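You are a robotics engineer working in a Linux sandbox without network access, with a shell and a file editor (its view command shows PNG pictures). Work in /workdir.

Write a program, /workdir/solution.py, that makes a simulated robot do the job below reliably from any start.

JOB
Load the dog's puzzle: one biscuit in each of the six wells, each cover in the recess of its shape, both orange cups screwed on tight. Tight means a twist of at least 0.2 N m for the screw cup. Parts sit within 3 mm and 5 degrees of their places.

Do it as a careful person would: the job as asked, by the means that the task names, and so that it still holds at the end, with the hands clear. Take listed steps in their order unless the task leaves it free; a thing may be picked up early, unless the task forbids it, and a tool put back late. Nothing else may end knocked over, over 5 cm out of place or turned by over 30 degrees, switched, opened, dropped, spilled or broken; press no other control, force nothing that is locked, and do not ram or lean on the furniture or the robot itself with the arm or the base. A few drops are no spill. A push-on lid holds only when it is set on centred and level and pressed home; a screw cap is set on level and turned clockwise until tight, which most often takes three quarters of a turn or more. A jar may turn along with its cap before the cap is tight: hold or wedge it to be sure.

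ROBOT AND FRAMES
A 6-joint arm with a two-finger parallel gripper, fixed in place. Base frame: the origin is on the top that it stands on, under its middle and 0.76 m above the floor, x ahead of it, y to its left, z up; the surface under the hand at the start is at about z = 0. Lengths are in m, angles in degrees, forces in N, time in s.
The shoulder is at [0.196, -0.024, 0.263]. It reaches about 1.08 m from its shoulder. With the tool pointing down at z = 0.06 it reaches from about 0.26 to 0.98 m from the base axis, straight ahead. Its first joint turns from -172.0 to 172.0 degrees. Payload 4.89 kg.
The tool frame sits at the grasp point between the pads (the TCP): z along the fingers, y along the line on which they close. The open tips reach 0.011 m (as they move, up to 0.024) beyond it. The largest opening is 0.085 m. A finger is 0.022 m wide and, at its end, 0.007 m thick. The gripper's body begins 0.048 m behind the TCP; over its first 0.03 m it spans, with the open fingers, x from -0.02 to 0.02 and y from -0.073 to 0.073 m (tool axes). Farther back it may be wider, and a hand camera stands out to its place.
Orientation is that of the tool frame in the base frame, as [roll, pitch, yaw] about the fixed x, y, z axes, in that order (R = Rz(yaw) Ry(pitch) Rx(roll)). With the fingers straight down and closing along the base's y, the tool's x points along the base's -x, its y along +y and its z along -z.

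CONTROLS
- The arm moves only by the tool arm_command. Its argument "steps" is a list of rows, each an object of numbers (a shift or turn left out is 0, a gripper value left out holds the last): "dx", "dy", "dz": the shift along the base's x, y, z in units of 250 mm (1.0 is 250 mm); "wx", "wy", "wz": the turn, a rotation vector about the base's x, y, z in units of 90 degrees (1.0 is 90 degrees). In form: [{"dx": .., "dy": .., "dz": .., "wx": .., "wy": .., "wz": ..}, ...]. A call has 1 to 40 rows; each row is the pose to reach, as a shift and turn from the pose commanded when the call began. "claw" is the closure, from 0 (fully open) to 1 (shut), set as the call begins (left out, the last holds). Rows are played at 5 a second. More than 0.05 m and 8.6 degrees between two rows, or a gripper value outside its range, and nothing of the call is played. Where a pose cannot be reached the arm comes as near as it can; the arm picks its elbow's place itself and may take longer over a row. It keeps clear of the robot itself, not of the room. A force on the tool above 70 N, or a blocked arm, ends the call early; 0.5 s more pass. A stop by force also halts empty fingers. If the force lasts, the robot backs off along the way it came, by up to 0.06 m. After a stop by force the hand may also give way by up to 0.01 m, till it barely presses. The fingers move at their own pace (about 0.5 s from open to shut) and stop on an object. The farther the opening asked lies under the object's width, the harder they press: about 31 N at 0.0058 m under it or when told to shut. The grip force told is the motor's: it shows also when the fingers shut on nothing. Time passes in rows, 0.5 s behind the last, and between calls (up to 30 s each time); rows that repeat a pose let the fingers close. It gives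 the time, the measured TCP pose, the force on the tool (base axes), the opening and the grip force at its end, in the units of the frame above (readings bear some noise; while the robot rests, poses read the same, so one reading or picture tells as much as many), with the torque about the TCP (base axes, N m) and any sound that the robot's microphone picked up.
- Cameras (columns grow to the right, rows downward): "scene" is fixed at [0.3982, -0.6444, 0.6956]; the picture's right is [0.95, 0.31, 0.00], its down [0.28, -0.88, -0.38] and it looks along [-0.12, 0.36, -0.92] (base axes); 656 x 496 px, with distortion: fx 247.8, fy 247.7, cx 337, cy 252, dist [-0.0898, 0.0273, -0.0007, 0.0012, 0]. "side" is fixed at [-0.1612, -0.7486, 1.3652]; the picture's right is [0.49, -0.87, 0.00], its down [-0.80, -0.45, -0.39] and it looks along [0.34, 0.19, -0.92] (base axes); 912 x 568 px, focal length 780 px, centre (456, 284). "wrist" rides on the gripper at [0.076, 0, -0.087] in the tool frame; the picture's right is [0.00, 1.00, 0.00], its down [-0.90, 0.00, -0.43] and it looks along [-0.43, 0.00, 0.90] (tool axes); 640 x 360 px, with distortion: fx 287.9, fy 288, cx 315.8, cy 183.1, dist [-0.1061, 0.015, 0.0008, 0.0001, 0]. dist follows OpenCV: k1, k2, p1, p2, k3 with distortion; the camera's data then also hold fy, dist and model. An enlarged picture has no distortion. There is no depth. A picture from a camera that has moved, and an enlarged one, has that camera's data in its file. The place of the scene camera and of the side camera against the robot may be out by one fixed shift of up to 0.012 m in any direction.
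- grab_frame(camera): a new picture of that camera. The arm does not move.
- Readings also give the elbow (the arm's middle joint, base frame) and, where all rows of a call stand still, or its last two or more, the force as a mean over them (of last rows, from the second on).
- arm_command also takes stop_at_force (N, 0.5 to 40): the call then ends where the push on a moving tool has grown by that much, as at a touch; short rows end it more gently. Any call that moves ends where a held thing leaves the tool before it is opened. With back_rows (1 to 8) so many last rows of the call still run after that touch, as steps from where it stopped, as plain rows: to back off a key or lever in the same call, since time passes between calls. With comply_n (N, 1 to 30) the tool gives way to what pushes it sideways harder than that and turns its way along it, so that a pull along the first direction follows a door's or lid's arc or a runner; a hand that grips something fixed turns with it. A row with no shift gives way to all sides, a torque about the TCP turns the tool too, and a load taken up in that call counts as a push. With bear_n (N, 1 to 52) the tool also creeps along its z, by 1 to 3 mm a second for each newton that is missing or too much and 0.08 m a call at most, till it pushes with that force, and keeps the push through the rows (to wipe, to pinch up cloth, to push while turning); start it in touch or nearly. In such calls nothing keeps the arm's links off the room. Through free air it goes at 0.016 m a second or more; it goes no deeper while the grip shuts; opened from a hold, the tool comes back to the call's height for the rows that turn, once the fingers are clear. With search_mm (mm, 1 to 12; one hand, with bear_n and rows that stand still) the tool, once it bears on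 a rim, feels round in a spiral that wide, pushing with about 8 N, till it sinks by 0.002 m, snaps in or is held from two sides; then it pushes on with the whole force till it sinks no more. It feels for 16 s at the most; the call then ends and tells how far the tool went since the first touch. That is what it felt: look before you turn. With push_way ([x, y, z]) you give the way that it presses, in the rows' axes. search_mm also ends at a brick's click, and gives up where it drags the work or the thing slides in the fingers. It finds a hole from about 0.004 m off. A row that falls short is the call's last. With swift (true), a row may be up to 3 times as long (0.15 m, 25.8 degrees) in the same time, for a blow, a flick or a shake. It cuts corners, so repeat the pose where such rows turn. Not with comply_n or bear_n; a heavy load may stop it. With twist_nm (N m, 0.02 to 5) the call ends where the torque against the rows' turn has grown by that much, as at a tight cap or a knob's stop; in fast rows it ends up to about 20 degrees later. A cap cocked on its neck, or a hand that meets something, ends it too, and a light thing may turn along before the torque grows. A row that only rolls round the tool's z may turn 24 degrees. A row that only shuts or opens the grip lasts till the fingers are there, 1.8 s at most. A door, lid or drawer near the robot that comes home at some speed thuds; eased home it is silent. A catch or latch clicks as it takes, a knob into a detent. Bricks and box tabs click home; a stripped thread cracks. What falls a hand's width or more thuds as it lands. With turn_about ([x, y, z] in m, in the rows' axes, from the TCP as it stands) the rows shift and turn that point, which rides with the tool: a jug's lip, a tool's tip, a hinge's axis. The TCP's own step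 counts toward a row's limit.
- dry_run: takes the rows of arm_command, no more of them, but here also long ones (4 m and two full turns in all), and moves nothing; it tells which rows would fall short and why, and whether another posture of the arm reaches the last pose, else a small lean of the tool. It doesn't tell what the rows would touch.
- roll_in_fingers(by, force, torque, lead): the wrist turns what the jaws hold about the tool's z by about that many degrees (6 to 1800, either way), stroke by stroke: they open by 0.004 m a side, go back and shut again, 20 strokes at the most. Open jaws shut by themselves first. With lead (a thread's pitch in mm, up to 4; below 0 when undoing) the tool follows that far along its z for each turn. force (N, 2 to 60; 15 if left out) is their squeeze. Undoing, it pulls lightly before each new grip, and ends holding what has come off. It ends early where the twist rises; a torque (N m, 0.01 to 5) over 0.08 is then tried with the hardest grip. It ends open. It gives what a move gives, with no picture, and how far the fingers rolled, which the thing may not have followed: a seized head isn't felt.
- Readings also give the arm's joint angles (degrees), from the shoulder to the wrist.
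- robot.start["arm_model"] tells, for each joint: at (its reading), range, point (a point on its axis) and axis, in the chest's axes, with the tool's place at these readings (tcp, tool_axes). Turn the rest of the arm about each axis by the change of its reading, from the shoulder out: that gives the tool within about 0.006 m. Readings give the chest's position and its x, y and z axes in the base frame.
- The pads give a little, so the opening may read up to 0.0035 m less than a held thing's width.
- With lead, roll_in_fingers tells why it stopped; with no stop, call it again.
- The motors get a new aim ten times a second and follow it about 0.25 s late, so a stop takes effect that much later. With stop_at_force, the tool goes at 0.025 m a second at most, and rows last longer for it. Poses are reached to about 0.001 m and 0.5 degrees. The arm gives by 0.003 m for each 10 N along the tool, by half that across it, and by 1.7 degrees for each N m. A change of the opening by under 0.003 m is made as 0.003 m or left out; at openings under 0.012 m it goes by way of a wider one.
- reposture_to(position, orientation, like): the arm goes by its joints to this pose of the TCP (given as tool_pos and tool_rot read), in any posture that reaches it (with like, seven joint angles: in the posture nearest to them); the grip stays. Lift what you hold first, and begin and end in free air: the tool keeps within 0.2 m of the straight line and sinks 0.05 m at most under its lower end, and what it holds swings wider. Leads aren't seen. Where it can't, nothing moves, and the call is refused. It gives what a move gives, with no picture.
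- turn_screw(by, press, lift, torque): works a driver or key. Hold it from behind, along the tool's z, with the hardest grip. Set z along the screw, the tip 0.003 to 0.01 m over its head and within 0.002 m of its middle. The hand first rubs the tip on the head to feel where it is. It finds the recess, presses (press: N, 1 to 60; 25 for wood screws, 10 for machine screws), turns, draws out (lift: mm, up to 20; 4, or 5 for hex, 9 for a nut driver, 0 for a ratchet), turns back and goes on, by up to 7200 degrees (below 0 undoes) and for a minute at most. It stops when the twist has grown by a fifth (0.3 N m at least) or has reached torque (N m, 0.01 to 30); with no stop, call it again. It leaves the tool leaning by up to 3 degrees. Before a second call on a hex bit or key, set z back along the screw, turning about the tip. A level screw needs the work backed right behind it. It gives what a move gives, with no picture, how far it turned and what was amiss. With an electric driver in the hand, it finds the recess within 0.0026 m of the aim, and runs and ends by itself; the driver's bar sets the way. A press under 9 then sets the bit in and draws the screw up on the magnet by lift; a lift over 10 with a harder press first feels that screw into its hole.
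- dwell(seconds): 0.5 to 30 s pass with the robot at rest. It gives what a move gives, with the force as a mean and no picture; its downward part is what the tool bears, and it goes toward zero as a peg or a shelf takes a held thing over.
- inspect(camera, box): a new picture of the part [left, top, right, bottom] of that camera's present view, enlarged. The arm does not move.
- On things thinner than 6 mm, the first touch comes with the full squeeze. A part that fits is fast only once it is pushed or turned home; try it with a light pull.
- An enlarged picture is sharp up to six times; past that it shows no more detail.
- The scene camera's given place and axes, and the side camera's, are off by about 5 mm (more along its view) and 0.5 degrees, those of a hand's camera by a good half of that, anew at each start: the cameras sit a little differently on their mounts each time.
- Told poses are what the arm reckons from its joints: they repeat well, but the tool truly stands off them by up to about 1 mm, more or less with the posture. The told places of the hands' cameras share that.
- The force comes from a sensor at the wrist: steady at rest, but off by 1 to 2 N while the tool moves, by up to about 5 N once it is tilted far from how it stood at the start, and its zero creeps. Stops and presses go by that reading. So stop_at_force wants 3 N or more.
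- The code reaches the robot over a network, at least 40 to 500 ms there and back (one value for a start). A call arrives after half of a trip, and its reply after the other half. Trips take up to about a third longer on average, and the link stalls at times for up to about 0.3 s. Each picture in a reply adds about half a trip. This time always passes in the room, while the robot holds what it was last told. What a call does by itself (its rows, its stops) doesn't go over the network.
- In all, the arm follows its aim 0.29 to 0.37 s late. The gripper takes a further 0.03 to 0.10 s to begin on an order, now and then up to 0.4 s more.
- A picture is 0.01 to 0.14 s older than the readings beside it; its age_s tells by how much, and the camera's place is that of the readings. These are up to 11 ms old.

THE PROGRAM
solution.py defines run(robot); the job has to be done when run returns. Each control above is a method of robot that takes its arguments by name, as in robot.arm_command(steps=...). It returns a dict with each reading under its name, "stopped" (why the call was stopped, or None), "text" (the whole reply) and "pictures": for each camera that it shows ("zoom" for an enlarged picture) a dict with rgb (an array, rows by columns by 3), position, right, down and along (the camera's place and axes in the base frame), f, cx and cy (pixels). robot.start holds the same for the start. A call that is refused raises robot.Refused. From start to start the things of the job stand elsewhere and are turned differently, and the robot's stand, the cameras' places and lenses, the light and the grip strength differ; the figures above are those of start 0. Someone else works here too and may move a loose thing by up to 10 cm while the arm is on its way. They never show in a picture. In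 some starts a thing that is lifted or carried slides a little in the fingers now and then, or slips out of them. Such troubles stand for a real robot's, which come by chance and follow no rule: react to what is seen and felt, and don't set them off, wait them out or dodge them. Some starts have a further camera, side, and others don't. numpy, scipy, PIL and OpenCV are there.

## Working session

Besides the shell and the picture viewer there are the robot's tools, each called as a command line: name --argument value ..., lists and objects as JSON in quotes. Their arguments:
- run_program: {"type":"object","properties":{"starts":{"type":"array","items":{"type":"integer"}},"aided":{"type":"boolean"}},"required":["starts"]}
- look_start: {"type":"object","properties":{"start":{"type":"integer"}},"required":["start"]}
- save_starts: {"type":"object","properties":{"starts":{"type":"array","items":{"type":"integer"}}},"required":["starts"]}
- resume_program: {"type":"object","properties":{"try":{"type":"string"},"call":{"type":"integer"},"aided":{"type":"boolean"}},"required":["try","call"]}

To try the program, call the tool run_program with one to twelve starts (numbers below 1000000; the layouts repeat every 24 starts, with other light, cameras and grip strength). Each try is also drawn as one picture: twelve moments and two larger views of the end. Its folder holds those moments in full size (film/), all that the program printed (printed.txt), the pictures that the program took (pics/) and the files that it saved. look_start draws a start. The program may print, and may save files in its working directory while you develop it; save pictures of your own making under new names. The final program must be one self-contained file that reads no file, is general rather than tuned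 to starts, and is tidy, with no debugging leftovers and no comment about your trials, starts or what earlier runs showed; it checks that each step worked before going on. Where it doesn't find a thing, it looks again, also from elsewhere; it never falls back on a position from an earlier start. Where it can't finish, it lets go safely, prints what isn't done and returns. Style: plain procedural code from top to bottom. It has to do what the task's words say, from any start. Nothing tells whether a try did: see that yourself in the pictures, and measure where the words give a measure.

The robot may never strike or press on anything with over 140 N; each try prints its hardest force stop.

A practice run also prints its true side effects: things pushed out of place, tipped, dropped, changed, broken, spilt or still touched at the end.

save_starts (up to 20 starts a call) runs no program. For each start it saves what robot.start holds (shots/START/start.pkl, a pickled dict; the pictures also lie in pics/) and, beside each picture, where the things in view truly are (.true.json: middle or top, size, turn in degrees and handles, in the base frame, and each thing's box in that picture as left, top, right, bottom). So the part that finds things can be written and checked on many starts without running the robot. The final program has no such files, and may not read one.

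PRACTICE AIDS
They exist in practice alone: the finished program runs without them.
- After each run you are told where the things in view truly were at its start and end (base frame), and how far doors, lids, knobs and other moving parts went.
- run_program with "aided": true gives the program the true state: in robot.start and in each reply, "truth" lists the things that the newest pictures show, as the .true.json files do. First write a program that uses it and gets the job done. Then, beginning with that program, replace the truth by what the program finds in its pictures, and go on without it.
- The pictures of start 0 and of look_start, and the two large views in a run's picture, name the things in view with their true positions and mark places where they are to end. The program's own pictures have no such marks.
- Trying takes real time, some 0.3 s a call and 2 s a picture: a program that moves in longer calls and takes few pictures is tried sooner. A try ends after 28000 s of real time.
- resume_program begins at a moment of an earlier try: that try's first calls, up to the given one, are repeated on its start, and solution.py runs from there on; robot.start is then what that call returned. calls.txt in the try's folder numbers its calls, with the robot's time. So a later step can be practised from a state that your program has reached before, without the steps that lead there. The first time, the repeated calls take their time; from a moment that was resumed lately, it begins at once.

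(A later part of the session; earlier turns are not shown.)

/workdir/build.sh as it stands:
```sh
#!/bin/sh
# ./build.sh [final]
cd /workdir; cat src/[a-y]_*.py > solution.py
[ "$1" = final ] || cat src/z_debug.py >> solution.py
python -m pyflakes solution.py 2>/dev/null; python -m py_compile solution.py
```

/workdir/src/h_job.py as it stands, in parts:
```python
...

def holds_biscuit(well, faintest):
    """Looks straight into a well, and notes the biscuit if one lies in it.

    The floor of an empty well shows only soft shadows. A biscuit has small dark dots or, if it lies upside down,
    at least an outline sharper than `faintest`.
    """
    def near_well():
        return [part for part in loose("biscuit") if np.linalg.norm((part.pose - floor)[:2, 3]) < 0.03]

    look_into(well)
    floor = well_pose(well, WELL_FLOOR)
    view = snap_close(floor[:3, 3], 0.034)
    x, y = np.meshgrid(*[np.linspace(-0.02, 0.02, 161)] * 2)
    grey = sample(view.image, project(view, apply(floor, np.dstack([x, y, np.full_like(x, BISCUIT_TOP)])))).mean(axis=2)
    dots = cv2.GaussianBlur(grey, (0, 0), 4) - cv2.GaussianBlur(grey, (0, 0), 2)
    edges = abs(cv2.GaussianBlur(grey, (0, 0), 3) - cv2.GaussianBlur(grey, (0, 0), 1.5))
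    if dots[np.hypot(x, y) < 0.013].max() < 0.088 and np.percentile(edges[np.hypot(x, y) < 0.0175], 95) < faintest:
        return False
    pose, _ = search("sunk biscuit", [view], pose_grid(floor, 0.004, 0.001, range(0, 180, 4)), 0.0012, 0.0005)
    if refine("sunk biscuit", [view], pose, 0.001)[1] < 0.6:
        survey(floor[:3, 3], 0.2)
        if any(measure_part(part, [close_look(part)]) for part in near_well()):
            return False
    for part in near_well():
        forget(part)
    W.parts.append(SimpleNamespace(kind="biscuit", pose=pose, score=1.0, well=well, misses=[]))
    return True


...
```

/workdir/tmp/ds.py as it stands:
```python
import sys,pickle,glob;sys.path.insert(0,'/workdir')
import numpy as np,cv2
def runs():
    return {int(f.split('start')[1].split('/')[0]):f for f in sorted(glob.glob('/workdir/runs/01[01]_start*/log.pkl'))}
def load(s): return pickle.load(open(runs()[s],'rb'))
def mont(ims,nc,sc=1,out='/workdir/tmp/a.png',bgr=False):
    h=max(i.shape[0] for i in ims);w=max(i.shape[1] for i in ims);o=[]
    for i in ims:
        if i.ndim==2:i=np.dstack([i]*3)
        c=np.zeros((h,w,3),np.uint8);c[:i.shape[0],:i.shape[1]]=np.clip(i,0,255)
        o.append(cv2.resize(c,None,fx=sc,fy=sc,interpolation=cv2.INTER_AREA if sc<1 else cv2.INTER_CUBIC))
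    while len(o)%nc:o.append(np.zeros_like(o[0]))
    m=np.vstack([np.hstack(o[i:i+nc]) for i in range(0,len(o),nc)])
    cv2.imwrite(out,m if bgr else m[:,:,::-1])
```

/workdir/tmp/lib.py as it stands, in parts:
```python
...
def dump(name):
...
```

```bash
cd /workdir; grep -nE 'bear|holds_biscuit|sunk|!!' runs/028_start49/log.txt | tail -60; tail -32 runs/028_start49/log.txt | cut -c1-220; cd tmp; python - <<'E'
from lib import *
D=dump('028_start49')
L=[e for e in D if e['stack'] and e['stack'][-1]=='holds_biscuit' and 'file' in e and 'zoom' in e['file']]
print([e['n'] for e in L])
ims=[]
for e in L:
    im=cv2.imread(e['file'])[:,:,::-1]; h,w=im.shape[:2]; im=im[:,(w-h)//2:(w+h)//2]; im=cv2.resize(im,(360,360)).copy(); cv2.putText(im,str(e['n']),(5,25),0,0.8,(255,255,0),2); ims.append(im)
mont(ims,4,1.0)
E
```

```text
86:   search sunk biscuit (v82) (<596.2 -322.4 8.5 y131.1 t0.0>,0.614)
87:   refine sunk biscuit (<596.2 -322.6 8.5 y130.9 t0.0>,0.75)
88:  holds_biscuit pentagon True
90:  bear [0.6009, -0.3201, 0.0438] -134.6 [-0.02, -0.01, -0.01] [-1.03, -0.99, 2.85] 
94:   search sunk biscuit (v92) (<598.9 -321.2 8.5 y131.0 t0.0>,0.8115)
95:   refine sunk biscuit (<598.9 -321.2 8.5 y131.0 t0.0>,0.8235)
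96:  holds_biscuit pentagon True
134:   search sunk biscuit (v118) (<600.1 -407.4 9.2 y4.4 t0.0>,0.4891)
135:   refine sunk biscuit (<599.9 -407.7 9.2 y4.0 t0.0>,0.7353)
136:  holds_biscuit hexagon True
138:  bear [0.6003, -0.4124, 0.044] -134.8 [-0.03, -0.02, -0.01] [0.45, 1.82, 2.84] 
142:   search sunk biscuit (v128) (<599.8 -410.1 9.1 y3.6 t0.0>,0.5827)
143:   refine sunk biscuit (<599.9 -410.4 9.1 y4.0 t0.0>,0.7941)
144:  holds_biscuit hexagon True
182:   search sunk biscuit (v154) (<511.6 -324.8 8.5 y162.4 t0.0>,0.5384)
183:   refine sunk biscuit (<511.3 -324.8 8.5 y162.1 t0.0>,0.7647)
184:  holds_biscuit far neck True
186:  bear [0.512, -0.321, 0.044] -134.4 [-0.09, -0.01, 0.0] [0.33, -0.94, 2.69] 
190:   search sunk biscuit (v164) (<511.1 -321.8 8.4 y161.1 t0.0>,0.6068)
191:   refine sunk biscuit (<511.0 -321.8 8.4 y162.1 t0.0>,0.8088)
192:  holds_biscuit far neck True
230:   search sunk biscuit (v190) (<510.6 -412.1 9.2 y139.9 t0.0>,0.4579)
231:   refine sunk biscuit (<510.4 -412.1 9.2 y140.4 t0.0>,0.7206)
232:  holds_biscuit near neck True
270:   search sunk biscuit (v216) (<422.0 -320.3 8.8 y33.7 t0.0>,0.7385)
271:   refine sunk biscuit (<421.9 -320.2 8.8 y34.1 t0.0>,0.7941)
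272:  holds_biscuit square True
274:  bear [0.4247, -0.3232, 0.044] 135.5 [0.02, 0.03, -0.03] [-0.62, 1.7, 3.0] 
278:   search sunk biscuit (v226) (<423.2 -322.5 8.8 y34.4 t0.0>,0.8144)
279:   refine sunk biscuit (<423.0 -322.5 8.8 y34.2 t0.0>,0.8235)
280:  holds_biscuit square True
325:   search sunk biscuit (v255) (<426.7 -408.2 8.9 y138.8 t0.0>,0.2273)
326:   refine sunk biscuit (<426.6 -408.2 8.9 y138.8 t0.0>,0.5735)
331:  holds_biscuit round True
333:  bear [0.4243, -0.414, 0.0492] -150.0 [-0.05, -0.07, -0.03] [0.53, 1.95, 3.12] 
337:   search sunk biscuit (v268) (<424.3 -411.9 8.8 y139.1 t0.0>,0.3102)
338:   refine sunk biscuit (<424.4 -412.0 8.8 y139.9 t0.0>,0.5735)
343:  holds_biscuit round True
    refine biscuit (<-3.0 -0.0 29.2 y90.4 t6.3>,0.75)
    refine biscuit (<-2.9 -0.0 29.0 y90.3 t6.1>,0.7667)
    refine biscuit (<-3.0 -0.0 29.1 y90.4 t6.2>,0.75)
   check_grip grip <-3.1 0.1 28.9 y90.3 t8.0> 0.0402 TRUE bone biscuit d[ 1.3 -1.2  1.3] tilt 2 yaw 151.0 est <423.7 -410.8 67.7 y150.4 t0.0>
    refine puzzle (<512.3 -366.8 -0.2 y0.3 t0.0>,0.7)
    refine puzzle (<512.4 -366.7 -0.9 y0.3 t0.0>,0.7073)
   -> line_up <425.2 -411.4 60.1 y-119.7 t8.0>
  feel_to False goal <425.2 -411.4 60.1 y-119.7 t8.0> at <425.2 -411.4 60.1 y-119.7 t8.0> F [-0.9, 0.3, 0.0]
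  set_opening 0.0530 -> 0.0534 0.1N
   look_at True [-50.6   0.5   0.1  -0.6 -15.  -92.2]
    refine puzzle (<512.1 -366.6 -0.9 y0.4 t0.0>,0.8462)
    refine puzzle (<512.2 -366.8 -0.1 y0.3 t0.0>,0.8462)
   search sunk biscuit (v255) (<426.7 -408.2 8.9 y138.8 t0.0>,0.2273)
   refine sunk biscuit (<426.6 -408.2 8.9 y138.8 t0.0>,0.5735)
   [453s #255] survey [ 424.5 -412.3    8.9] 0.2
    look_at True [-50.7   0.5   0.1  -0.6 -15.  -92.2]
    note_parts cup(728,-449 0.82) cup(822,-297 0.81) hex(923,-298 0.80) rou(822,-402 0.80) pen(732,-307 0.78) squ(922,-402 0.74)
    -> survey True
  holds_biscuit round True
  feel_to True goal <425.6 -410.2 42.2 y-149.7 t0.0> at <425.7 -410.1 49.3 y-150.0 t0.1> F [-0.2, 0.3, 1.1]
  bear [0.4243, -0.414, 0.0492] -150.0 [-0.05, -0.07, -0.03] [0.53, 1.95, 3.12] 
   look_at True [-50.7   0.5   0.1  -0.6 -15.  -92.2]
    refine puzzle (<512.1 -366.9 -0.1 y0.3 t0.0>,0.8462)
    refine puzzle (<512.0 -366.8 -0.2 y0.3 t0.0>,0.8462)
   search sunk biscuit (v268) (<424.3 -411.9 8.8 y139.1 t0.0>,0.3102)
   refine sunk biscuit (<424.4 -412.0 8.8 y139.9 t0.0>,0.5735)
   [472s #268] survey [ 424.3 -412.3    8.8] 0.2
    look_at True [-50.7   0.5   0.1  -0.6 -15.  -92.2]
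    note_parts cup(728,-449 0.82) cup(822,-297 0.81) hex(923,-298 0.80) rou(822,-402 0.80) pen(732,-307 0.78) squ(922,-402 0.74)
    -> survey True
  holds_biscuit round True
 END robot 478.4 real 677 cpu 49 calls 272 pics 73
[82, 92, 118, 128, 154, 164, 190, 216, 226, 255, 268]
```

View /workdir/tmp/a.png

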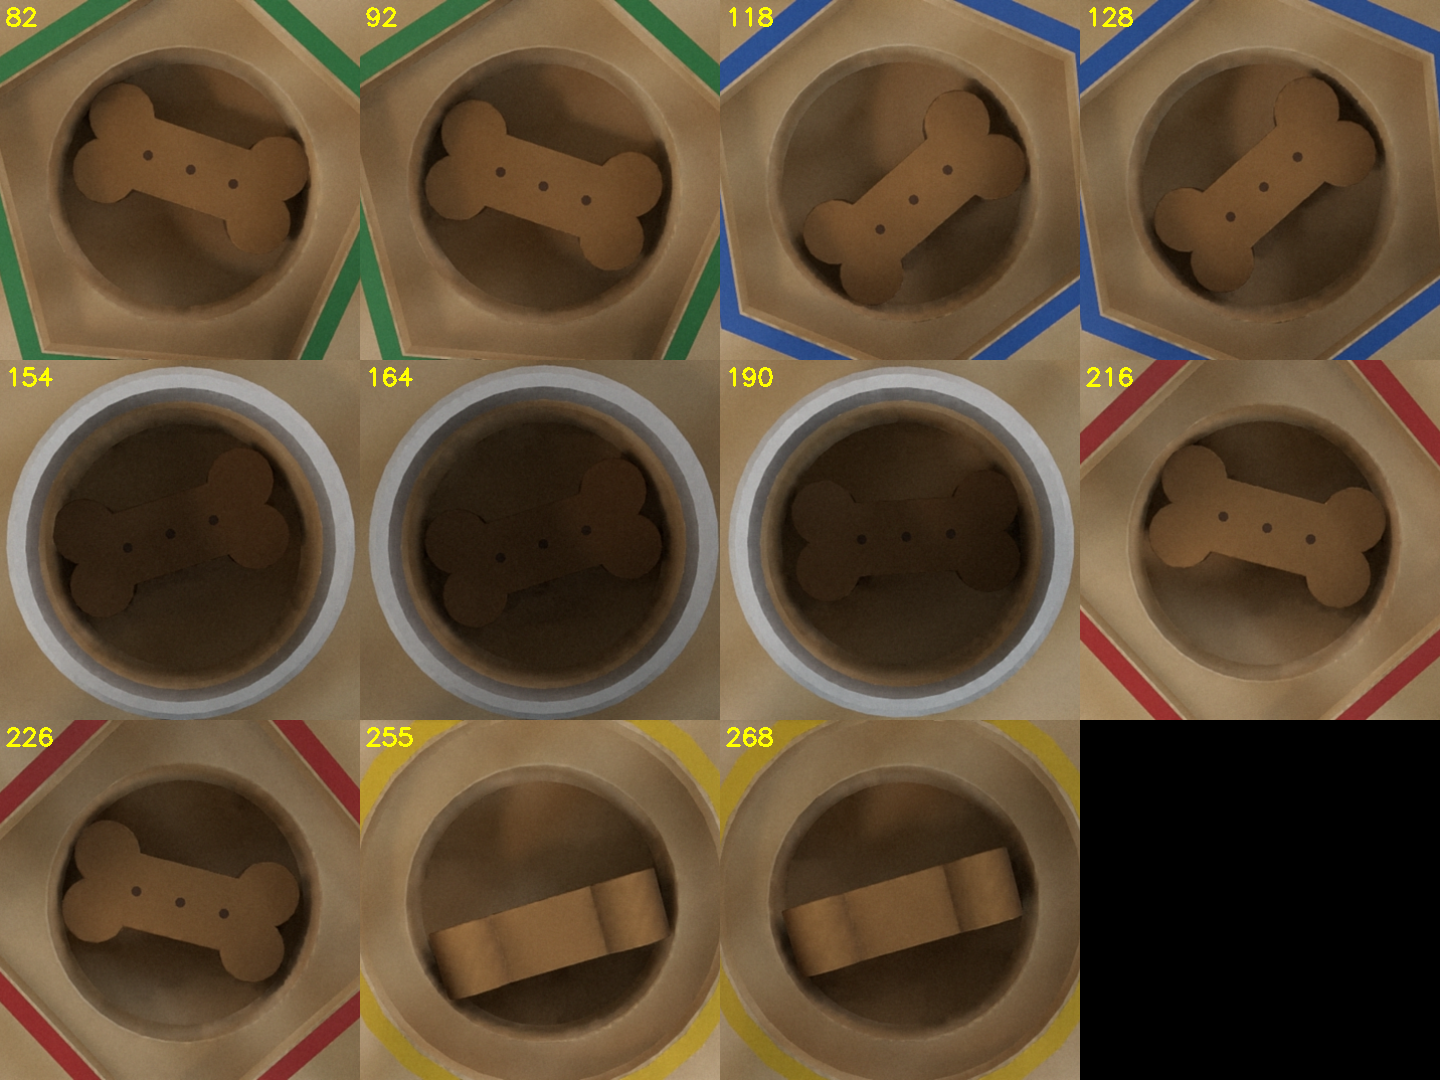

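```bash
cd /workdir/tmp; cat > q6.py <<'E'
import pickle,glob,numpy as np,sys
n=0
for f in sorted(glob.glob('/workdir/runs/*/dump.pkl')):
    if f.split('/')[3]<sys.argv[1]: continue
    D=pickle.load(open(f,'rb')); seen=[]
    for e in D:
        if e.get('held')=='biscuit': continue
        for t in e.get('truth') or []:
            if ('biscuit' in t['name'] and 'board' not in t['name'] and t['tilt']>45) or (('cover' in t['name'] or 'cup' in t['name']) and t['tilt']>25 and not e.get('held')):
                if not any(np.linalg.norm(np.array(t['centre'])-s)<.004 for s in seen):
                    seen.append(np.array(t['centre'])); print(f.split('/')[3],e['n'],t['name'],t['centre'],t['tilt'],t['foot_top_z'], 'dist to puzzle',None if e['puzzle'] is None else (np.linalg.inv(e['puzzle'])@[*t['centre'],1])[:2].round(3))
    n+=1
print(n)
E
python q6.py 012; cd ..; grep -l slipped runs/*/printed.txt | wc -l; grep -h -E 'slipped|does not lie' runs/0[12]*/printed.txt | sort | uniq -c; ls runs | wc -l
```

```text
014_start51 770 bone biscuit [0.394, 0.102, 0.163] 57 [0.141, 0.186] dist to puzzle [ 0.058 -0.094]
014_start51 770 bone biscuit [0.401, 0.012, 0.163] 57 [0.143, 0.184] dist to puzzle [-0.027 -0.063]
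014_start51 770 bone biscuit [0.409, -0.077, 0.161] 57 [0.139, 0.183] dist to puzzle [-0.111 -0.033]
014_start51 770 bone biscuit [0.352, 0.01, 0.238] 57 [0.215, 0.26] dist to puzzle [-0.008 -0.017]
014_start51 770 bone biscuit [0.361, -0.081, 0.235] 57 [0.215, 0.255] dist to puzzle [-0.095  0.012]
014_start51 770 bone biscuit [0.364, 0.011, 0.241] 57 [0.226, 0.257] dist to puzzle [-0.012 -0.029]
014_start51 773 bone biscuit [0.336, 0.099, 0.17] 49 [0.149, 0.191] dist to puzzle [ 0.079 -0.04 ]
014_start51 773 bone biscuit [0.343, 0.008, 0.171] 49 [0.152, 0.191] dist to puzzle [-0.006 -0.008]
014_start51 773 bone biscuit [0.353, -0.08, 0.17] 49 [0.149, 0.191] dist to puzzle [-0.09   0.019]
014_start51 773 bone biscuit [0.285, 0.007, 0.238] 49 [0.217, 0.26] dist to puzzle [0.017 0.045]
014_start51 773 bone biscuit [0.295, -0.085, 0.237] 49 [0.217, 0.256] dist to puzzle [-0.071  0.074]
014_start51 773 bone biscuit [0.297, 0.007, 0.244] 49 [0.229, 0.259] dist to puzzle [0.012 0.034]
014_start51 776 bone biscuit [0.369, 0.031, 0.159] 56 [0.137, 0.18] dist to puzzle [ 0.004 -0.042]
014_start51 776 bone biscuit [0.403, -0.053, 0.152] 56 [0.131, 0.173] dist to puzzle [-0.087 -0.037]
014_start51 776 bone biscuit [0.437, -0.134, 0.143] 56 [0.121, 0.164] dist to puzzle [-0.175 -0.034]
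014_start51 776 bone biscuit [0.357, -0.075, 0.225] 56 [0.203, 0.247] dist to puzzle [-0.087  0.014]
014_start51 776 bone biscuit [0.394, -0.159, 0.215] 56 [0.196, 0.235] dist to puzzle [-0.179  0.015]
014_start51 776 bone biscuit [0.369, -0.071, 0.229] 56 [0.212, 0.246] dist to puzzle [-0.089  0.001]
014_start51 779 bone biscuit [0.314, 0.157, 0.129] 58 [0.107, 0.152] dist to puzzle [ 0.141 -0.044]
014_start51 779 bone biscuit [0.401, 0.141, 0.132] 58 [0.111, 0.154] dist to puzzle [ 0.09  -0.117]
014_start51 779 bone biscuit [0.491, 0.126, 0.135] 58 [0.112, 0.157] dist to puzzle [ 0.039 -0.192]
014_start51 779 bone biscuit [0.389, 0.095, 0.208] 58 [0.186, 0.231] dist to puzzle [ 0.054 -0.087]
014_start51 779 bone biscuit [0.48, 0.08, 0.21] 58 [0.189, 0.231] dist to puzzle [ 0.002 -0.163]
014_start51 779 bone biscuit [0.391, 0.107, 0.212] 58 [0.197, 0.227] dist to puzzle [ 0.064 -0.093]
014_start51 785 bone biscuit [0.477, 0.097, 0.034] 108 [0.011, 0.056] dist to puzzle [ 0.019 -0.167]
014_start51 785 round cover [0.48, 0.081, 0.058] 42 [0.025, 0.092] dist to puzzle [ 0.003 -0.163]
014_start51 806 bone biscuit [0.472, 0.083, 0.033] 90 [0.011, 0.054] dist to puzzle [ 0.008 -0.157]
014_start51 806 round cover [0.478, 0.073, 0.057] 42 [0.02, 0.095] dist to puzzle [-0.004 -0.158]
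014_start51 823 bone biscuit [0.469, 0.067, 0.033] 91 [0.011, 0.054] dist to puzzle [-0.005 -0.148]
014_start51 844 bone biscuit [0.478, 0.059, 0.036] 100 [0.013, 0.058] dist to puzzle [-0.016 -0.152]
014_start51 865 bone biscuit [0.471, 0.038, 0.027] 90 [0.015, 0.038] dist to puzzle [-0.032 -0.137]
014_start51 877 bone biscuit [0.489, 0.057, 0.029] 79 [0.016, 0.041] dist to puzzle [-0.023 -0.162]
014_start51 881 bone biscuit [0.239, 0.057, 0.164] 62 [0.143, 0.185] dist to puzzle [0.082 0.066]
014_start51 881 bone biscuit [0.33, 0.068, 0.16] 62 [0.138, 0.181] dist to puzzle [ 0.054 -0.022]
014_start51 881 bone biscuit [0.334, 0.025, 0.242] 62 [0.218, 0.265] dist to puzzle [ 0.013 -0.007]
014_start51 881 bone biscuit [0.423, 0.036, 0.235] 62 [0.219, 0.252] dist to puzzle [-0.014 -0.093]
014_start51 881 bone biscuit [0.332, 0.037, 0.244] 62 [0.227, 0.26] dist to puzzle [ 0.025 -0.011]
014_start51 886 bone biscuit [0.405, -0.031, 0.038] 72 [0.017, 0.059] dist to puzzle [-0.068 -0.048]
014_start51 886 bone biscuit [0.32, -0.08, 0.03] 159 [0.016, 0.043] dist to puzzle [-0.077  0.049]
014_start51 903 bone biscuit [0.395, -0.012, 0.05] 73 [0.026, 0.073] dist to puzzle [-0.046 -0.047]
014_start51 903 bone biscuit [0.331, -0.061, 0.083] 149 [0.072, 0.094] dist to puzzle [-0.064  0.031]
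014_start51 907 bone biscuit [0.398, -0.012, 0.044] 72 [0.021, 0.067] dist to puzzle [-0.047 -0.05 ]
014_start51 907 bone biscuit [0.325, -0.065, 0.054] 162 [0.041, 0.066] dist to puzzle [-0.065  0.038]
014_start51 941 bone biscuit [0.329, -0.065, 0.056] 161 [0.044, 0.068] dist to puzzle [-0.067  0.035]
014_start51 953 bone biscuit [0.402, -0.013, 0.044] 72 [0.021, 0.067] dist to puzzle [-0.05  -0.053]
014_start51 981 bone biscuit [0.399, -0.007, 0.044] 72 [0.021, 0.067] dist to puzzle [-0.043 -0.053]
014_start51 981 bone biscuit [0.327, -0.061, 0.053] 162 [0.041, 0.065] dist to puzzle [-0.062  0.035]
015_start53 256 bone biscuit [0.276, -0.465, 0.019] 90 [0.008, 0.03] dist to puzzle [ 0.    -0.047]
015_start74 140 bone biscuit [0.809, -0.249, 0.017] 83 [-0.001, 0.034] dist to puzzle [-0.23  -0.101]
017_start76 113 bone biscuit [0.185, -0.391, 0.006] 180 [0.0, 0.012] dist to puzzle [0.326 0.031]
017_start76 140 bone biscuit [0.598, -0.308, 0.015] 180 [0.009, 0.021] dist to puzzle [-0.089 -0.046]
028_start49 254 bone biscuit [0.429, -0.409, 0.02] 90 [0.009, 0.031] dist to puzzle [-0.084 -0.042]
028_start49 267 bone biscuit [0.427, -0.413, 0.02] 90 [0.009, 0.031] dist to puzzle [-0.085 -0.046]
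60
6
      2 At the far neck well: the biscuit does not lie in its well.
      1 At the near neck well: the biscuit does not lie in its well.
      1 At the near neck well: the biscuit slipped out of the fingers.
      1 At the near neck well: the cup slipped out of the fingers.
      1 At the pentagon well: the biscuit slipped out of the fingers.
      2 At the round well: the biscuit slipped out of the fingers.
      1 At the square well: the biscuit slipped out of the fingers.
91
```

```bash
cd /workdir; grep -h top_over runs/02[05]_*/log.txt runs/019_*/log.txt | awk '{k=($2=="far"||$2=="near")?"neck":"cover"; print k,$NF}' | python -c "
import sys,numpy as np
R=[l.split() for l in sys.stdin]
for k in ('neck','cover'): print(k,np.percentile([float(r[1]) for r in R if r[0]==k],[0,5,25,50,75,95,100]))"; ./build.sh
```

```text
neck [-1.1  -0.9  -0.35 -0.1   0.1   3.65  5.5 ]
cover [-1.3  -1.04 -0.6  -0.2   0.1   0.54  1.2 ]
```

run_program --starts '[154,155,156,157,158,159,160,161,162,163,164,165]' --aided true

```text
start 154: the program ran to its end; ended at 932 s after 443 calls; force stops 0; side effects: none; picture: runs/029_start154/film.png
truly, at the start (base frame, m): dog puzzle middle [0.47, -0.3, 0.024], turned 0.0 degrees; bone biscuit middle [0.085, -0.439, 0.011], turned -178.0 degrees; bone biscuit middle [0.137, -0.271, 0.016], turned 123.0 degrees; bone biscuit middle [0.17, -0.352, 0.016], turned -48.0 degrees; bone biscuit middle [-0.004, -0.389, 0.006], turned 77.0 degrees; bone biscuit middle [0.0, -0.319, 0.006], turned -106.0 degrees; bone biscuit middle [0.253, -0.329, 0.016], turned 48.0 degrees; square cover middle [0.875, -0.352, 0.026], turned 0.0 degrees; pentagon cover middle [0.675, -0.244, 0.026], turned 0.0 degrees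; round cover middle [0.675, -0.327, 0.026], turned 22.0 degrees; hexagon cover middle [0.875, -0.248, 0.026], turned 0.0 degrees; screw cup middle [0.691, -0.432, 0.017], turned 48.0 degrees; screw cup middle [0.775, -0.248, 0.022], turned 0.0 degrees; leaflet middle [0.409, -0.048, 0.133], turned -2.0 degrees; cover board middle [0.775, -0.3, 0.005], turned 0.0 degrees; biscuit board middle [0.175, -0.324, 0.005], turned 2.0 degrees
truly, at the end (base frame, m): dog puzzle middle [0.469, -0.298, 0.024], turned 0.0 degrees; bone biscuit middle [0.38, -0.342, 0.015], turned -143.0 degrees; bone biscuit middle [0.556, -0.253, 0.015], turned -175.0 degrees; bone biscuit middle [0.47, -0.344, 0.015], turned 7.0 degrees; bone biscuit middle [0.557, -0.343, 0.015], turned 152.0 degrees; bone biscuit middle [0.469, -0.254, 0.015], turned -25.0 degrees; bone biscuit middle [0.381, -0.253, 0.015], turned 64.0 degrees; square cover middle [0.381, -0.253, 0.045], turned 0.0 degrees; pentagon cover middle [0.557, -0.25, 0.045], turned -1.0 degrees; round cover middle [0.381, -0.343, 0.045], turned 8.0 degrees; hexagon cover middle [0.557, -0.344, 0.045], turned 0.0 degrees; screw cup middle [0.469, -0.253, 0.048], turned -114.0 degrees; screw cup middle [0.469, -0.343, 0.048], turned 149.0 degrees; leaflet middle [0.41, -0.044, 0.133], turned -2.0 degrees
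The puzzle is loaded.

start 155: the program ran to its end; ended at 773 s after 366 calls; force stops 0; side effects: none; picture: runs/029_start155/film.png
truly, at the start (base frame, m): dog puzzle middle [0.58, 0.156, 0.024], turned 45.0 degrees; bone biscuit middle [0.368, -0.205, 0.014], turned 126.0 degrees; bone biscuit middle [0.581, -0.045, 0.006], turned -31.0 degrees; bone biscuit middle [0.275, -0.201, 0.006], turned 80.0 degrees; bone biscuit middle [0.356, -0.037, 0.016], turned 63.0 degrees; bone biscuit middle [0.392, 0.023, 0.016], turned 57.0 degrees; bone biscuit middle [0.46, -0.001, 0.016], turned 81.0 degrees; square cover middle [0.903, 0.405, 0.026], turned 45.0 degrees; pentagon cover middle [0.651, 0.386, 0.024], turned -148.0 degrees; round cover middle [0.816, 0.195, 0.016], turned 104.0 degrees; hexagon cover middle [0.829, 0.479, 0.026], turned 45.0 degrees; screw cup middle [0.738, 0.317, 0.022], turned 57.0 degrees; screw cup middle [0.759, 0.408, 0.022], turned 45.0 degrees; biscuit board middle [0.364, -0.06, 0.005], turned 45.0 degrees; leaflet middle [0.382, 0.346, 0.133], turned 44.0 degrees
truly, at the end (base frame, m): dog puzzle middle [0.577, 0.155, 0.024], turned 44.0 degrees; bone biscuit middle [0.484, 0.126, 0.015], turned 165.0 degrees; bone biscuit middle [0.546, 0.06, 0.015], turned -16.0 degrees; bone biscuit middle [0.546, 0.187, 0.015], turned 166.0 degrees; bone biscuit middle [0.672, 0.185, 0.015], turned 108.0 degrees; bone biscuit middle [0.608, 0.247, 0.015], turned 83.0 degrees; bone biscuit middle [0.609, 0.122, 0.015], turned 107.0 degrees; square cover middle [0.483, 0.125, 0.045], turned 44.0 degrees; pentagon cover middle [0.61, 0.245, 0.045], turned -172.0 degrees; round cover middle [0.546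, 0.061, 0.045], turned 101.0 degrees; hexagon cover middle [0.672, 0.185, 0.045], turned 44.0 degrees; screw cup middle [0.546, 0.187, 0.048], turned -106.0 degrees; screw cup middle [0.609, 0.123, 0.048], turned -158.0 degrees; leaflet middle [0.382, 0.346, 0.133], turned 44.0 degrees; biscuit board middle [0.364, -0.06, 0.005], turned 45.0 degrees; cover board middle [0.796, 0.371, 0.005], turned 45.0 degrees
The puzzle is loaded.

start 156: the program ran to its end; ended at 933 s after 488 calls; force stops 0; side effects: none; picture: runs/029_start156/film.png
truly, at the start (base frame, m): dog puzzle middle [0.47, -0.35, 0.024], turned 0.0 degrees; bone biscuit middle [-0.008, -0.317, 0.006], turned -119.0 degrees; bone biscuit middle [0.303, -0.321, 0.006], turned -87.0 degrees; bone biscuit middle [0.294, -0.452, 0.013], turned 109.0 degrees; bone biscuit middle [0.081, -0.35, 0.016], turned 136.0 degrees; bone biscuit middle [0.184, -0.458, 0.011], turned 180.0 degrees; bone biscuit middle [0.083, -0.463, 0.012], turned 114.0 degrees; square cover middle [0.875, -0.402, 0.026], turned 0.0 degrees; pentagon cover middle [0.675, -0.295, 0.026], turned 0.0 degrees; round cover middle [0.775, -0.402, 0.026], turned 0.0 degrees; hexagon cover middle [0.875, -0.298, 0.026], turned 0.0 degrees; screw cup middle [0.712, -0.478, 0.017], turned -91.0 degrees; screw cup middle [0.775, -0.298, 0.022], turned 0.0 degrees; leaflet middle [0.423, -0.079, 0.133], turned 3.0 degrees; biscuit board middle [0.165, -0.35, 0.005], turned 0.0 degrees; pepper mill middle [0.47, 0.085, 0.09], turned 100.0 degrees
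truly, at the end (base frame, m): dog puzzle middle [0.469, -0.347, 0.024], turned -1.0 degrees; bone biscuit middle [0.555, -0.393, 0.015], turned -58.0 degrees; bone biscuit middle [0.379, -0.392, 0.015], turned -86.0 degrees; bone biscuit middle [0.382, -0.3, 0.015], turned 128.0 degrees; bone biscuit middle [0.558, -0.305, 0.015], turned -177.0 degrees; bone biscuit middle [0.467, -0.392, 0.015], turned -146.0 degrees; bone biscuit middle [0.47, -0.303, 0.015], turned 152.0 degrees; square cover middle [0.382, -0.3, 0.045], turned -1.0 degrees; pentagon cover middle [0.558, -0.301, 0.045], turned -1.0 degrees; round cover middle [0.38, -0.39, 0.045], turned -9.0 degrees; hexagon cover middle [0.556, -0.394, 0.045], turned -1.0 degrees; screw cup middle [0.467, -0.392, 0.048], turned 93.0 degrees; screw cup middle [0.47, -0.302, 0.048], turned 156.0 degrees; leaflet middle [0.422, -0.079, 0.133], turned 3.0 degrees
At the pentagon well: the biscuit is no longer where it was.
At the near neck well: the biscuit is no longer where it was.
At the round well: the round slipped out of the fingers.
The puzzle is loaded.

start 157: the program ran to its end; ended at 798 s after 419 calls; force stops 0; side effects: none; picture: runs/029_start157/film.png
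truly, at the start (base frame, m): dog puzzle middle [0.495, -0.441, 0.024], turned 78.0 degrees; bone biscuit middle [0.05, -0.314, 0.006], turned 32.0 degrees; bone biscuit middle [0.155, -0.316, 0.016], turned -31.0 degrees; bone biscuit middle [0.259, -0.454, 0.014], turned 41.0 degrees; bone biscuit middle [0.096, -0.4, 0.016], turned -15.0 degrees; bone biscuit middle [0.041, -0.412, 0.006], turned 99.0 degrees; bone biscuit middle [0.338, -0.394, 0.016], turned -87.0 degrees; square cover middle [0.859, -0.224, 0.021], turned 87.0 degrees; pentagon cover middle [0.687, -0.296, 0.026], turned -178.0 degrees; round cover middle [0.825, -0.402, 0.026], turned 0.0 degrees; hexagon cover middle [0.925, -0.298, 0.026], turned 0.0 degrees; screw cup middle [0.754, -0.492, 0.012], turned 62.0 degrees; screw cup middle [0.767, -0.278, 0.022], turned 173.0 degrees; pepper mill middle [0.527, 0.071, 0.09], turned 100.0 degrees; leaflet middle [0.402, -0.106, 0.133], turned -7.0 degrees; pillar candle middle [0.612, 0.075, 0.067], turned -2.0 degrees
truly, at the end (base frame, m): dog puzzle middle [0.493, -0.439, 0.024], turned 76.0 degrees; bone biscuit middle [0.536, -0.449, 0.015], turned 82.0 degrees; bone biscuit middle [0.516, -0.535, 0.015], turned 19.0 degrees; bone biscuit middle [0.448, -0.429, 0.015], turned 82.0 degrees; bone biscuit middle [0.428, -0.514, 0.015], turned 20.0 degrees; bone biscuit middle [0.47, -0.341, 0.015], turned 172.0 degrees; bone biscuit middle [0.557, -0.364, 0.015], turned -69.0 degrees; square cover middle [0.429, -0.514, 0.045], turned 76.0 degrees; pentagon cover middle [0.468, -0.346, 0.045], turned 148.0 degrees; round cover middle [0.516, -0.534, 0.045], turned -18.0 degrees; hexagon cover middle [0.557, -0.363, 0.045], turned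 -44.0 degrees; screw cup middle [0.449, -0.428, 0.048], turned -155.0 degrees; screw cup middle [0.536, -0.449, 0.048], turned -36.0 degrees; leaflet middle [0.402, -0.105, 0.133], turned -8.0 degrees
The puzzle is loaded.

start 158: the program ran to its end; ended at 855 s after 445 calls; force stops 0; side effects: none; picture: runs/029_start158/film.png
truly, at the start (base frame, m): dog puzzle middle [0.52, -0.3, 0.024], turned 0.0 degrees; bone biscuit middle [0.15, -0.34, 0.016], turned -145.0 degrees; bone biscuit middle [0.101, -0.388, 0.016], turned 0.0 degrees; bone biscuit middle [0.214, -0.323, 0.016], turned -94.0 degrees; bone biscuit middle [0.336, -0.341, 0.016], turned -78.0 degrees; bone biscuit middle [0.293, -0.385, 0.016], turned 89.0 degrees; bone biscuit middle [0.244, -0.437, 0.006], turned -172.0 degrees; square cover middle [0.925, -0.352, 0.026], turned 0.0 degrees; pentagon cover middle [0.72, -0.186, 0.024], turned -171.0 degrees; round cover middle [0.777, -0.316, 0.026], turned -28.0 degrees; hexagon cover middle [0.925, -0.248, 0.026], turned 0.0 degrees; screw cup middle [0.728, -0.448, 0.012], turned -108.0 degrees; screw cup middle [0.806, -0.227, 0.022], turned -9.0 degrees; pepper mill middle [0.526, 0.138, 0.09], turned 97.0 degrees; pillar candle middle [0.608, 0.135, 0.067], turned 0.0 degrees; pillar candle middle [0.704, 0.12, 0.047], turned 1.0 degrees
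truly, at the end (base frame, m): dog puzzle middle [0.519, -0.298, 0.024], turned 0.0 degrees; bone biscuit middle [0.607, -0.344, 0.015], turned -84.0 degrees; bone biscuit middle [0.607, -0.254, 0.015], turned 62.0 degrees; bone biscuit middle [0.519, -0.254, 0.015], turned -56.0 degrees; bone biscuit middle [0.43, -0.343, 0.015], turned -55.0 degrees; bone biscuit middle [0.431, -0.254, 0.015], turned 125.0 degrees; bone biscuit middle [0.52, -0.343, 0.015], turned -142.0 degrees; square cover middle [0.431, -0.254, 0.045], turned 0.0 degrees; pentagon cover middle [0.605, -0.256, 0.045], turned 144.0 degrees; round cover middle [0.431, -0.344, 0.045], turned -40.0 degrees; hexagon cover middle [0.607, -0.343, 0.045], turned 0.0 degrees; screw cup middle [0.519, -0.343, 0.048], turned 95.0 degrees; screw cup middle [0.519, -0.253, 0.048], turned 158.0 degrees; leaflet middle [0.416, -0.022, 0.133], turned 0.0 degrees
The puzzle is loaded.

start 159: the program ran to its end; ended at 884 s after 394 calls; force stops 0; side effects: none; picture: runs/029_start159/film.png
truly, at the start (base frame, m): dog puzzle middle [0.685, 0.044, 0.024], turned -54.0 degrees; bone biscuit middle [0.376, -0.105, 0.016], turned -158.0 degrees; bone biscuit middle [0.524, -0.168, 0.006], turned 48.0 degrees; bone biscuit middle [0.506, -0.096, 0.016], turned -117.0 degrees; bone biscuit middle [0.373, -0.232, 0.016], turned -112.0 degrees; bone biscuit middle [0.48, -0.008, 0.016], turned -55.0 degrees; bone biscuit middle [0.313, -0.181, 0.016], turned -157.0 degrees; square cover middle [0.923, 0.379, 0.026], turned 46.0 degrees; pentagon cover middle [0.685, 0.304, 0.026], turned 128.0 degrees; round cover middle [0.85, 0.286, 0.026], turned -43.0 degrees; hexagon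 cover middle [0.848, 0.451, 0.026], turned 46.0 degrees; screw cup middle [0.759, 0.23, 0.022], turned -79.0 degrees; screw cup middle [0.779, 0.379, 0.022], turned 46.0 degrees; pepper mill middle [0.314, 0.429, 0.09], turned 145.0 degrees; leaflet middle [0.412, 0.284, 0.133], turned 42.0 degrees; drinking glass middle [0.231, 0.357, 0.055], turned 125.0 degrees
truly, at the end (base frame, m): dog puzzle middle [0.681, 0.046, 0.024], turned -54.0 degrees; bone biscuit middle [0.594, 0.091, 0.015], turned -106.0 degrees; bone biscuit middle [0.769, 0.002, 0.015], turned 69.0 degrees; bone biscuit middle [0.666, 0.143, 0.015], turned -81.0 degrees; bone biscuit middle [0.698, -0.052, 0.015], turned -83.0 degrees; bone biscuit middle [0.719, 0.074, 0.015], turned -51.0 degrees; bone biscuit middle [0.645, 0.019, 0.015], turned -111.0 degrees; square cover middle [0.666, 0.144, 0.045], turned 36.0 degrees; pentagon cover middle [0.767, 0.002, 0.045], turned 90.0 degrees; round cover middle [0.593, 0.091, 0.045], turned -55.0 degrees; hexagon cover middle [0.697, -0.051, 0.045], turned 7.0 degrees; screw cup middle [0.718, 0.073, 0.048], turned 96.0 degrees; screw cup middle [0.645, 0.02, 0.048], turned 171.0 degrees; cover board middle [0.816, 0.343, 0.005], turned 46.0 degrees; leaflet middle [0.412, 0.284, 0.133], turned 42.0 degrees; biscuit board middle [0.4, -0.095, 0.005], turned 45.0 degrees
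The puzzle is loaded.

start 160: the program ran to its end; ended at 789 s after 436 calls; force stops 0; side effects: none; picture: runs/029_start160/film.png
truly, at the start (base frame, m): dog puzzle middle [0.46, -0.359, 0.024], turned 172.0 degrees; bone biscuit middle [0.236, -0.388, 0.016], turned 4.0 degrees; bone biscuit middle [0.1, -0.281, 0.016], turned 127.0 degrees; bone biscuit middle [0.255, -0.444, 0.006], turned 143.0 degrees; bone biscuit middle [0.264, -0.283, 0.016], turned 164.0 degrees; bone biscuit middle [0.061, -0.392, 0.016], turned 145.0 degrees; bone biscuit middle [0.164, -0.368, 0.016], turned 99.0 degrees; square cover middle [0.875, -0.352, 0.026], turned 0.0 degrees; pentagon cover middle [0.675, -0.245, 0.026], turned 0.0 degrees; round cover middle [0.775, -0.352, 0.026], turned 0.0 degrees; hexagon cover middle [0.875, -0.248, 0.026], turned 0.0 degrees; screw cup middle [0.718, -0.44, 0.012], turned 160.0 degrees; screw cup middle [0.683, -0.354, 0.022], turned -170.0 degrees; leaflet middle [0.471, -0.027, 0.133], turned 0.0 degrees; pillar candle middle [0.558, 0.135, 0.067], turned 0.0 degrees; pepper mill middle [0.47, 0.135, 0.09], turned 100.0 degrees
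truly, at the end (base frame, m): dog puzzle middle [0.459, -0.357, 0.024], turned 172.0 degrees; bone biscuit middle [0.453, -0.402, 0.015], turned 27.0 degrees; bone biscuit middle [0.538, -0.413, 0.015], turned 170.0 degrees; bone biscuit middle [0.465, -0.312, 0.015], turned 177.0 degrees; bone biscuit middle [0.366, -0.39, 0.015], turned 176.0 degrees; bone biscuit middle [0.552, -0.324, 0.015], turned -161.0 degrees; bone biscuit middle [0.376, -0.303, 0.015], turned 148.0 degrees; square cover middle [0.54, -0.414, 0.045], turned -7.0 degrees; pentagon cover middle [0.368, -0.389, 0.045], turned -43.0 degrees; round cover middle [0.552, -0.324, 0.045], turned -22.0 degrees; hexagon cover middle [0.378, -0.302, 0.045], turned -7.0 degrees; screw cup middle [0.453, -0.402, 0.048], turned -30.0 degrees; screw cup middle [0.465, -0.313, 0.048], turned -5.0 degrees; leaflet middle [0.473, -0.029, 0.133], turned -1.0 degrees
At the pentagon well: the fingers missed the biscuit.
The puzzle is loaded.

start 161: the program ran to its end; ended at 738 s after 378 calls; force stops 0; side effects: none; picture: runs/029_start161/film.png
truly, at the start (base frame, m): dog puzzle middle [0.552, -0.173, 0.024], turned 42.0 degrees; bone biscuit middle [0.359, 0.161, 0.016], turned -9.0 degrees; bone biscuit middle [0.384, 0.304, 0.006], turned 122.0 degrees; bone biscuit middle [0.283, 0.224, 0.006], turned 127.0 degrees; bone biscuit middle [0.343, 0.004, 0.014], turned -79.0 degrees; bone biscuit middle [0.407, 0.071, 0.016], turned 160.0 degrees; bone biscuit middle [0.412, -0.099, 0.006], turned -125.0 degrees; square cover middle [0.724, -0.404, 0.021], turned 24.0 degrees; pentagon cover middle [0.806, -0.213, 0.026], turned -44.0 degrees; round cover middle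 [0.802, -0.36, 0.026], turned -44.0 degrees; hexagon cover middle [0.946, -0.356, 0.026], turned -44.0 degrees; screw cup middle [0.621, -0.33, 0.012], turned -53.0 degrees; screw cup middle [0.727, -0.249, 0.022], turned 49.0 degrees; leaflet middle [0.758, 0.103, 0.133], turned -40.0 degrees; biscuit board middle [0.4, 0.095, 0.005], turned -45.0 degrees; pepper mill middle [0.937, 0.194, 0.09], turned 54.0 degrees
truly, at the end (base frame, m): dog puzzle middle [0.551, -0.173, 0.024], turned 42.0 degrees; bone biscuit middle [0.514, -0.265, 0.015], turned -47.0 degrees; bone biscuit middle [0.587, -0.08, 0.015], turned 77.0 degrees; bone biscuit middle [0.456, -0.198, 0.015], turned 76.0 degrees; bone biscuit middle [0.52, -0.139, 0.015], turned -54.0 degrees; bone biscuit middle [0.582, -0.206, 0.015], turned 138.0 degrees; bone biscuit middle [0.647, -0.149, 0.015], turned -103.0 degrees; square cover middle [0.456, -0.198, 0.045], turned 42.0 degrees; pentagon cover middle [0.589, -0.078, 0.045], turned -30.0 degrees; round cover middle [0.516, -0.264, 0.045], turned -59.0 degrees; hexagon cover middle [0.647, -0.148, 0.045], turned -80.0 degrees; screw cup middle [0.521, -0.139, 0.048], turned 132.0 degrees; screw cup middle [0.581, -0.206, 0.048], turned -136.0 degrees; cover board middle [0.839, -0.323, 0.005], turned -44.0 degrees; leaflet middle [0.758, 0.103, 0.133], turned -40.0 degrees; biscuit board middle [0.4, 0.095, 0.005], turned -45.0 degrees
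The puzzle is loaded.

start 162: the program ran to its end; ended at 887 s after 451 calls; force stops 0; side effects: none; picture: runs/029_start162/film.png
truly, at the start (base frame, m): dog puzzle middle [0.615, 0.12, 0.024], turned 45.0 degrees; bone biscuit middle [0.251, -0.135, 0.013], turned -165.0 degrees; bone biscuit middle [0.346, -0.139, 0.016], turned 92.0 degrees; bone biscuit middle [0.301, -0.187, 0.013], turned -75.0 degrees; bone biscuit middle [0.401, -0.301, 0.006], turned -114.0 degrees; bone biscuit middle [0.58, -0.111, 0.006], turned -174.0 degrees; bone biscuit middle [0.494, -0.155, 0.013], turned -52.0 degrees; square cover middle [0.938, 0.37, 0.026], turned 45.0 degrees; pentagon cover middle [0.691, 0.327, 0.026], turned -52.0 degrees; round cover middle [0.827, 0.276, 0.026], turned -103.0 degrees; hexagon cover middle [0.865, 0.443, 0.026], turned 45.0 degrees; screw cup middle [0.862, 0.17, 0.012], turned -111.0 degrees; screw cup middle [0.794, 0.373, 0.022], turned 45.0 degrees; biscuit board middle [0.4, -0.095, 0.005], turned 45.0 degrees
truly, at the end (base frame, m): dog puzzle middle [0.613, 0.12, 0.024], turned 45.0 degrees; bone biscuit middle [0.581, 0.153, 0.015], turned 110.0 degrees; bone biscuit middle [0.645, 0.213, 0.015], turned 140.0 degrees; bone biscuit middle [0.707, 0.149, 0.015], turned 16.0 degrees; bone biscuit middle [0.582, 0.025, 0.015], turned -73.0 degrees; bone biscuit middle [0.644, 0.088, 0.015], turned -161.0 degrees; bone biscuit middle [0.519, 0.089, 0.015], turned -15.0 degrees; square cover middle [0.519, 0.089, 0.045], turned -45.0 degrees; pentagon cover middle [0.645, 0.217, 0.045], turned -27.0 degrees; round cover middle [0.582, 0.026, 0.045], turned -121.0 degrees; hexagon cover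 middle [0.706, 0.15, 0.045], turned 45.0 degrees; screw cup middle [0.644, 0.088, 0.048], turned 81.0 degrees; screw cup middle [0.581, 0.152, 0.048], turned -164.0 degrees; leaflet middle [0.431, 0.303, 0.133], turned 50.0 degrees; biscuit board middle [0.399, -0.095, 0.005], turned 45.0 degrees; cover board middle [0.831, 0.336, 0.005], turned 45.0 degrees
At the hexagon well: the biscuit slipped out of the fingers.
At the far neck well: the biscuit slipped out of the fingers.
The puzzle is loaded.

start 163: the program ran to its end; ended at 873 s after 430 calls; force stops 0; side effects: none; picture: runs/029_start163/film.png
truly, at the start (base frame, m): dog puzzle middle [0.634, 0.029, 0.024], turned 121.0 degrees; bone biscuit middle [0.366, -0.048, 0.016], turned -150.0 degrees; bone biscuit middle [0.442, -0.043, 0.016], turned -76.0 degrees; bone biscuit middle [0.254, -0.213, 0.012], turned -99.0 degrees; bone biscuit middle [0.493, -0.137, 0.006], turned -73.0 degrees; bone biscuit middle [0.397, -0.111, 0.016], turned 24.0 degrees; bone biscuit middle [0.414, -0.207, 0.006], turned -153.0 degrees; square cover middle [0.868, 0.37, 0.026], turned 45.0 degrees; pentagon cover middle [0.629, 0.315, 0.026], turned -29.0 degrees; round cover middle [0.767, 0.301, 0.026], turned 29.0 degrees; hexagon cover middle [0.794, 0.443, 0.026], turned 45.0 degrees; screw cup middle [0.82, 0.185, 0.012], turned -100.0 degrees; screw cup middle [0.723, 0.373, 0.022], turned 45.0 degrees; pillar candle middle [0.369, 0.548, 0.047], turned 46.0 degrees; dinner plate middle [0.587, 0.587, 0.013], turned 135.0 degrees; pillar candle middle [0.296, 0.496, 0.067], turned 44.0 degrees
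truly, at the end (base frame, m): dog puzzle middle [0.632, 0.029, 0.024], turned 121.0 degrees; bone biscuit middle [0.671, 0.052, 0.015], turned -119.0 degrees; bone biscuit middle [0.549, 0.08, 0.015], turned -53.0 degrees; bone biscuit middle [0.639, -0.069, 0.015], turned -23.0 degrees; bone biscuit middle [0.593, 0.006, 0.015], turned -55.0 degrees; bone biscuit middle [0.718, -0.023, 0.015], turned 62.0 degrees; bone biscuit middle [0.625, 0.127, 0.015], turned -116.0 degrees; square cover middle [0.639, -0.069, 0.045], turned 31.0 degrees; pentagon cover middle [0.55, 0.084, 0.045], turned -22.0 degrees; round cover middle [0.716, -0.023, 0.045], turned 5.0 degrees; hexagon cover middle [0.625, 0.127, 0.045], turned 60.0 degrees; screw cup middle [0.594, 0.006, 0.048], turned 71.0 degrees; screw cup middle [0.671, 0.052, 0.048], turned -144.0 degrees; leaflet middle [0.284, 0.225, 0.133], turned 51.0 degrees; pepper mill middle [0.229, 0.445, 0.09], turned 145.0 degrees
The puzzle is loaded.

start 164: the program ran to its end; ended at 684 s after 360 calls; force stops 0; side effects: none; picture: runs/029_start164/film.png
truly, at the start (base frame, m): dog puzzle middle [0.52, -0.35, 0.024], turned 0.0 degrees; bone biscuit middle [0.098, -0.335, 0.016], turned -26.0 degrees; bone biscuit middle [0.089, -0.498, 0.006], turned -49.0 degrees; bone biscuit middle [0.282, -0.345, 0.016], turned 7.0 degrees; bone biscuit middle [0.113, -0.278, 0.016], turned -99.0 degrees; bone biscuit middle [0.075, -0.412, 0.006], turned -92.0 degrees; bone biscuit middle [0.352, -0.497, 0.006], turned -101.0 degrees; square cover middle [0.925, -0.402, 0.026], turned 0.0 degrees; pentagon cover middle [0.708, -0.25, 0.026], turned -98.0 degrees; round cover middle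 [0.811, -0.448, 0.026], turned -171.0 degrees; hexagon cover middle [0.925, -0.298, 0.026], turned 0.0 degrees; screw cup middle [0.717, -0.384, 0.022], turned 60.0 degrees; screw cup middle [0.72, -0.492, 0.012], turned 110.0 degrees; leaflet middle [0.522, -0.083, 0.133], turned 0.0 degrees; pepper mill middle [0.524, 0.086, 0.09], turned 104.0 degrees; pillar candle middle [0.608, 0.085, 0.067], turned 0.0 degrees
truly, at the end (base frame, m): dog puzzle middle [0.52, -0.349, 0.024], turned 0.0 degrees; bone biscuit middle [0.52, -0.396, 0.015], turned 32.0 degrees; bone biscuit middle [0.608, -0.304, 0.015], turned 3.0 degrees; bone biscuit middle [0.432, -0.395, 0.015], turned 34.0 degrees; bone biscuit middle [0.52, -0.305, 0.015], turned -36.0 degrees; bone biscuit middle [0.608, -0.395, 0.015], turned -25.0 degrees; bone biscuit middle [0.432, -0.304, 0.015], turned -87.0 degrees; square cover middle [0.432, -0.304, 0.045], turned 0.0 degrees; pentagon cover middle [0.611, -0.304, 0.045], turned -72.0 degrees; round cover middle [0.431, -0.395, 0.045], turned 160.0 degrees; hexagon cover middle [0.608, -0.395, 0.045], turned 0.0 degrees; screw cup middle [0.52, -0.304, 0.048], turned -158.0 degrees; screw cup middle [0.52, -0.394, 0.048], turned -82.0 degrees; leaflet middle [0.522, -0.083, 0.133], turned 0.0 degrees; biscuit board middle [0.215, -0.35, 0.005], turned 0.0 degrees; cover board middle [0.825, -0.35, 0.005], turned 0.0 degrees
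The puzzle is loaded.

start 165: the program ran to its end; ended at 847 s after 450 calls; force stops 0; side effects: none; picture: runs/029_start165/film.png
truly, at the start (base frame, m): dog puzzle middle [0.519, -0.306, 0.024], turned 1.0 degrees; bone biscuit middle [0.324, -0.355, 0.016], turned 56.0 degrees; bone biscuit middle [0.087, -0.436, 0.006], turned -117.0 degrees; bone biscuit middle [0.225, -0.242, 0.016], turned -25.0 degrees; bone biscuit middle [0.156, -0.254, 0.016], turned -121.0 degrees; bone biscuit middle [0.308, -0.285, 0.016], turned 55.0 degrees; bone biscuit middle [0.333, -0.43, 0.006], turned -154.0 degrees; square cover middle [0.925, -0.352, 0.026], turned 0.0 degrees; pentagon cover middle [0.734, -0.443, 0.016], turned 14.0 degrees; round cover middle [0.825, -0.352, 0.026], turned 0.0 degrees; hexagon cover middle [0.822, -0.169, 0.021], turned -178.0 degrees; screw cup middle [0.725, -0.352, 0.022], turned 0.0 degrees; screw cup middle [0.725, -0.271, 0.022], turned 18.0 degrees; leaflet middle [0.415, -0.032, 0.133], turned -1.0 degrees; pepper mill middle [0.522, 0.149, 0.09], turned 103.0 degrees; drinking glass middle [0.433, 0.132, 0.055], turned 90.0 degrees
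truly, at the end (base frame, m): dog puzzle middle [0.517, -0.304, 0.024], turned -1.0 degrees; bone biscuit middle [0.516, -0.349, 0.015], turned 95.0 degrees; bone biscuit middle [0.431, -0.258, 0.015], turned -60.0 degrees; bone biscuit middle [0.605, -0.26, 0.015], turned 31.0 degrees; bone biscuit middle [0.604, -0.35, 0.015], turned -86.0 degrees; bone biscuit middle [0.518, -0.259, 0.015], turned 93.0 degrees; bone biscuit middle [0.429, -0.348, 0.015], turned -146.0 degrees; square cover middle [0.43, -0.258, 0.045], turned -1.0 degrees; pentagon cover middle [0.602, -0.259, 0.045], turned 71.0 degrees; round cover middle [0.429, -0.348, 0.045], turned -38.0 degrees; hexagon cover middle [0.605, -0.35, 0.045], turned 179.0 degrees; screw cup middle [0.516, -0.349, 0.048], turned -176.0 degrees; screw cup middle [0.518, -0.259, 0.048], turned 179.0 degrees; leaflet middle [0.417, -0.029, 0.133], turned -2.0 degrees
The puzzle is loaded.
```

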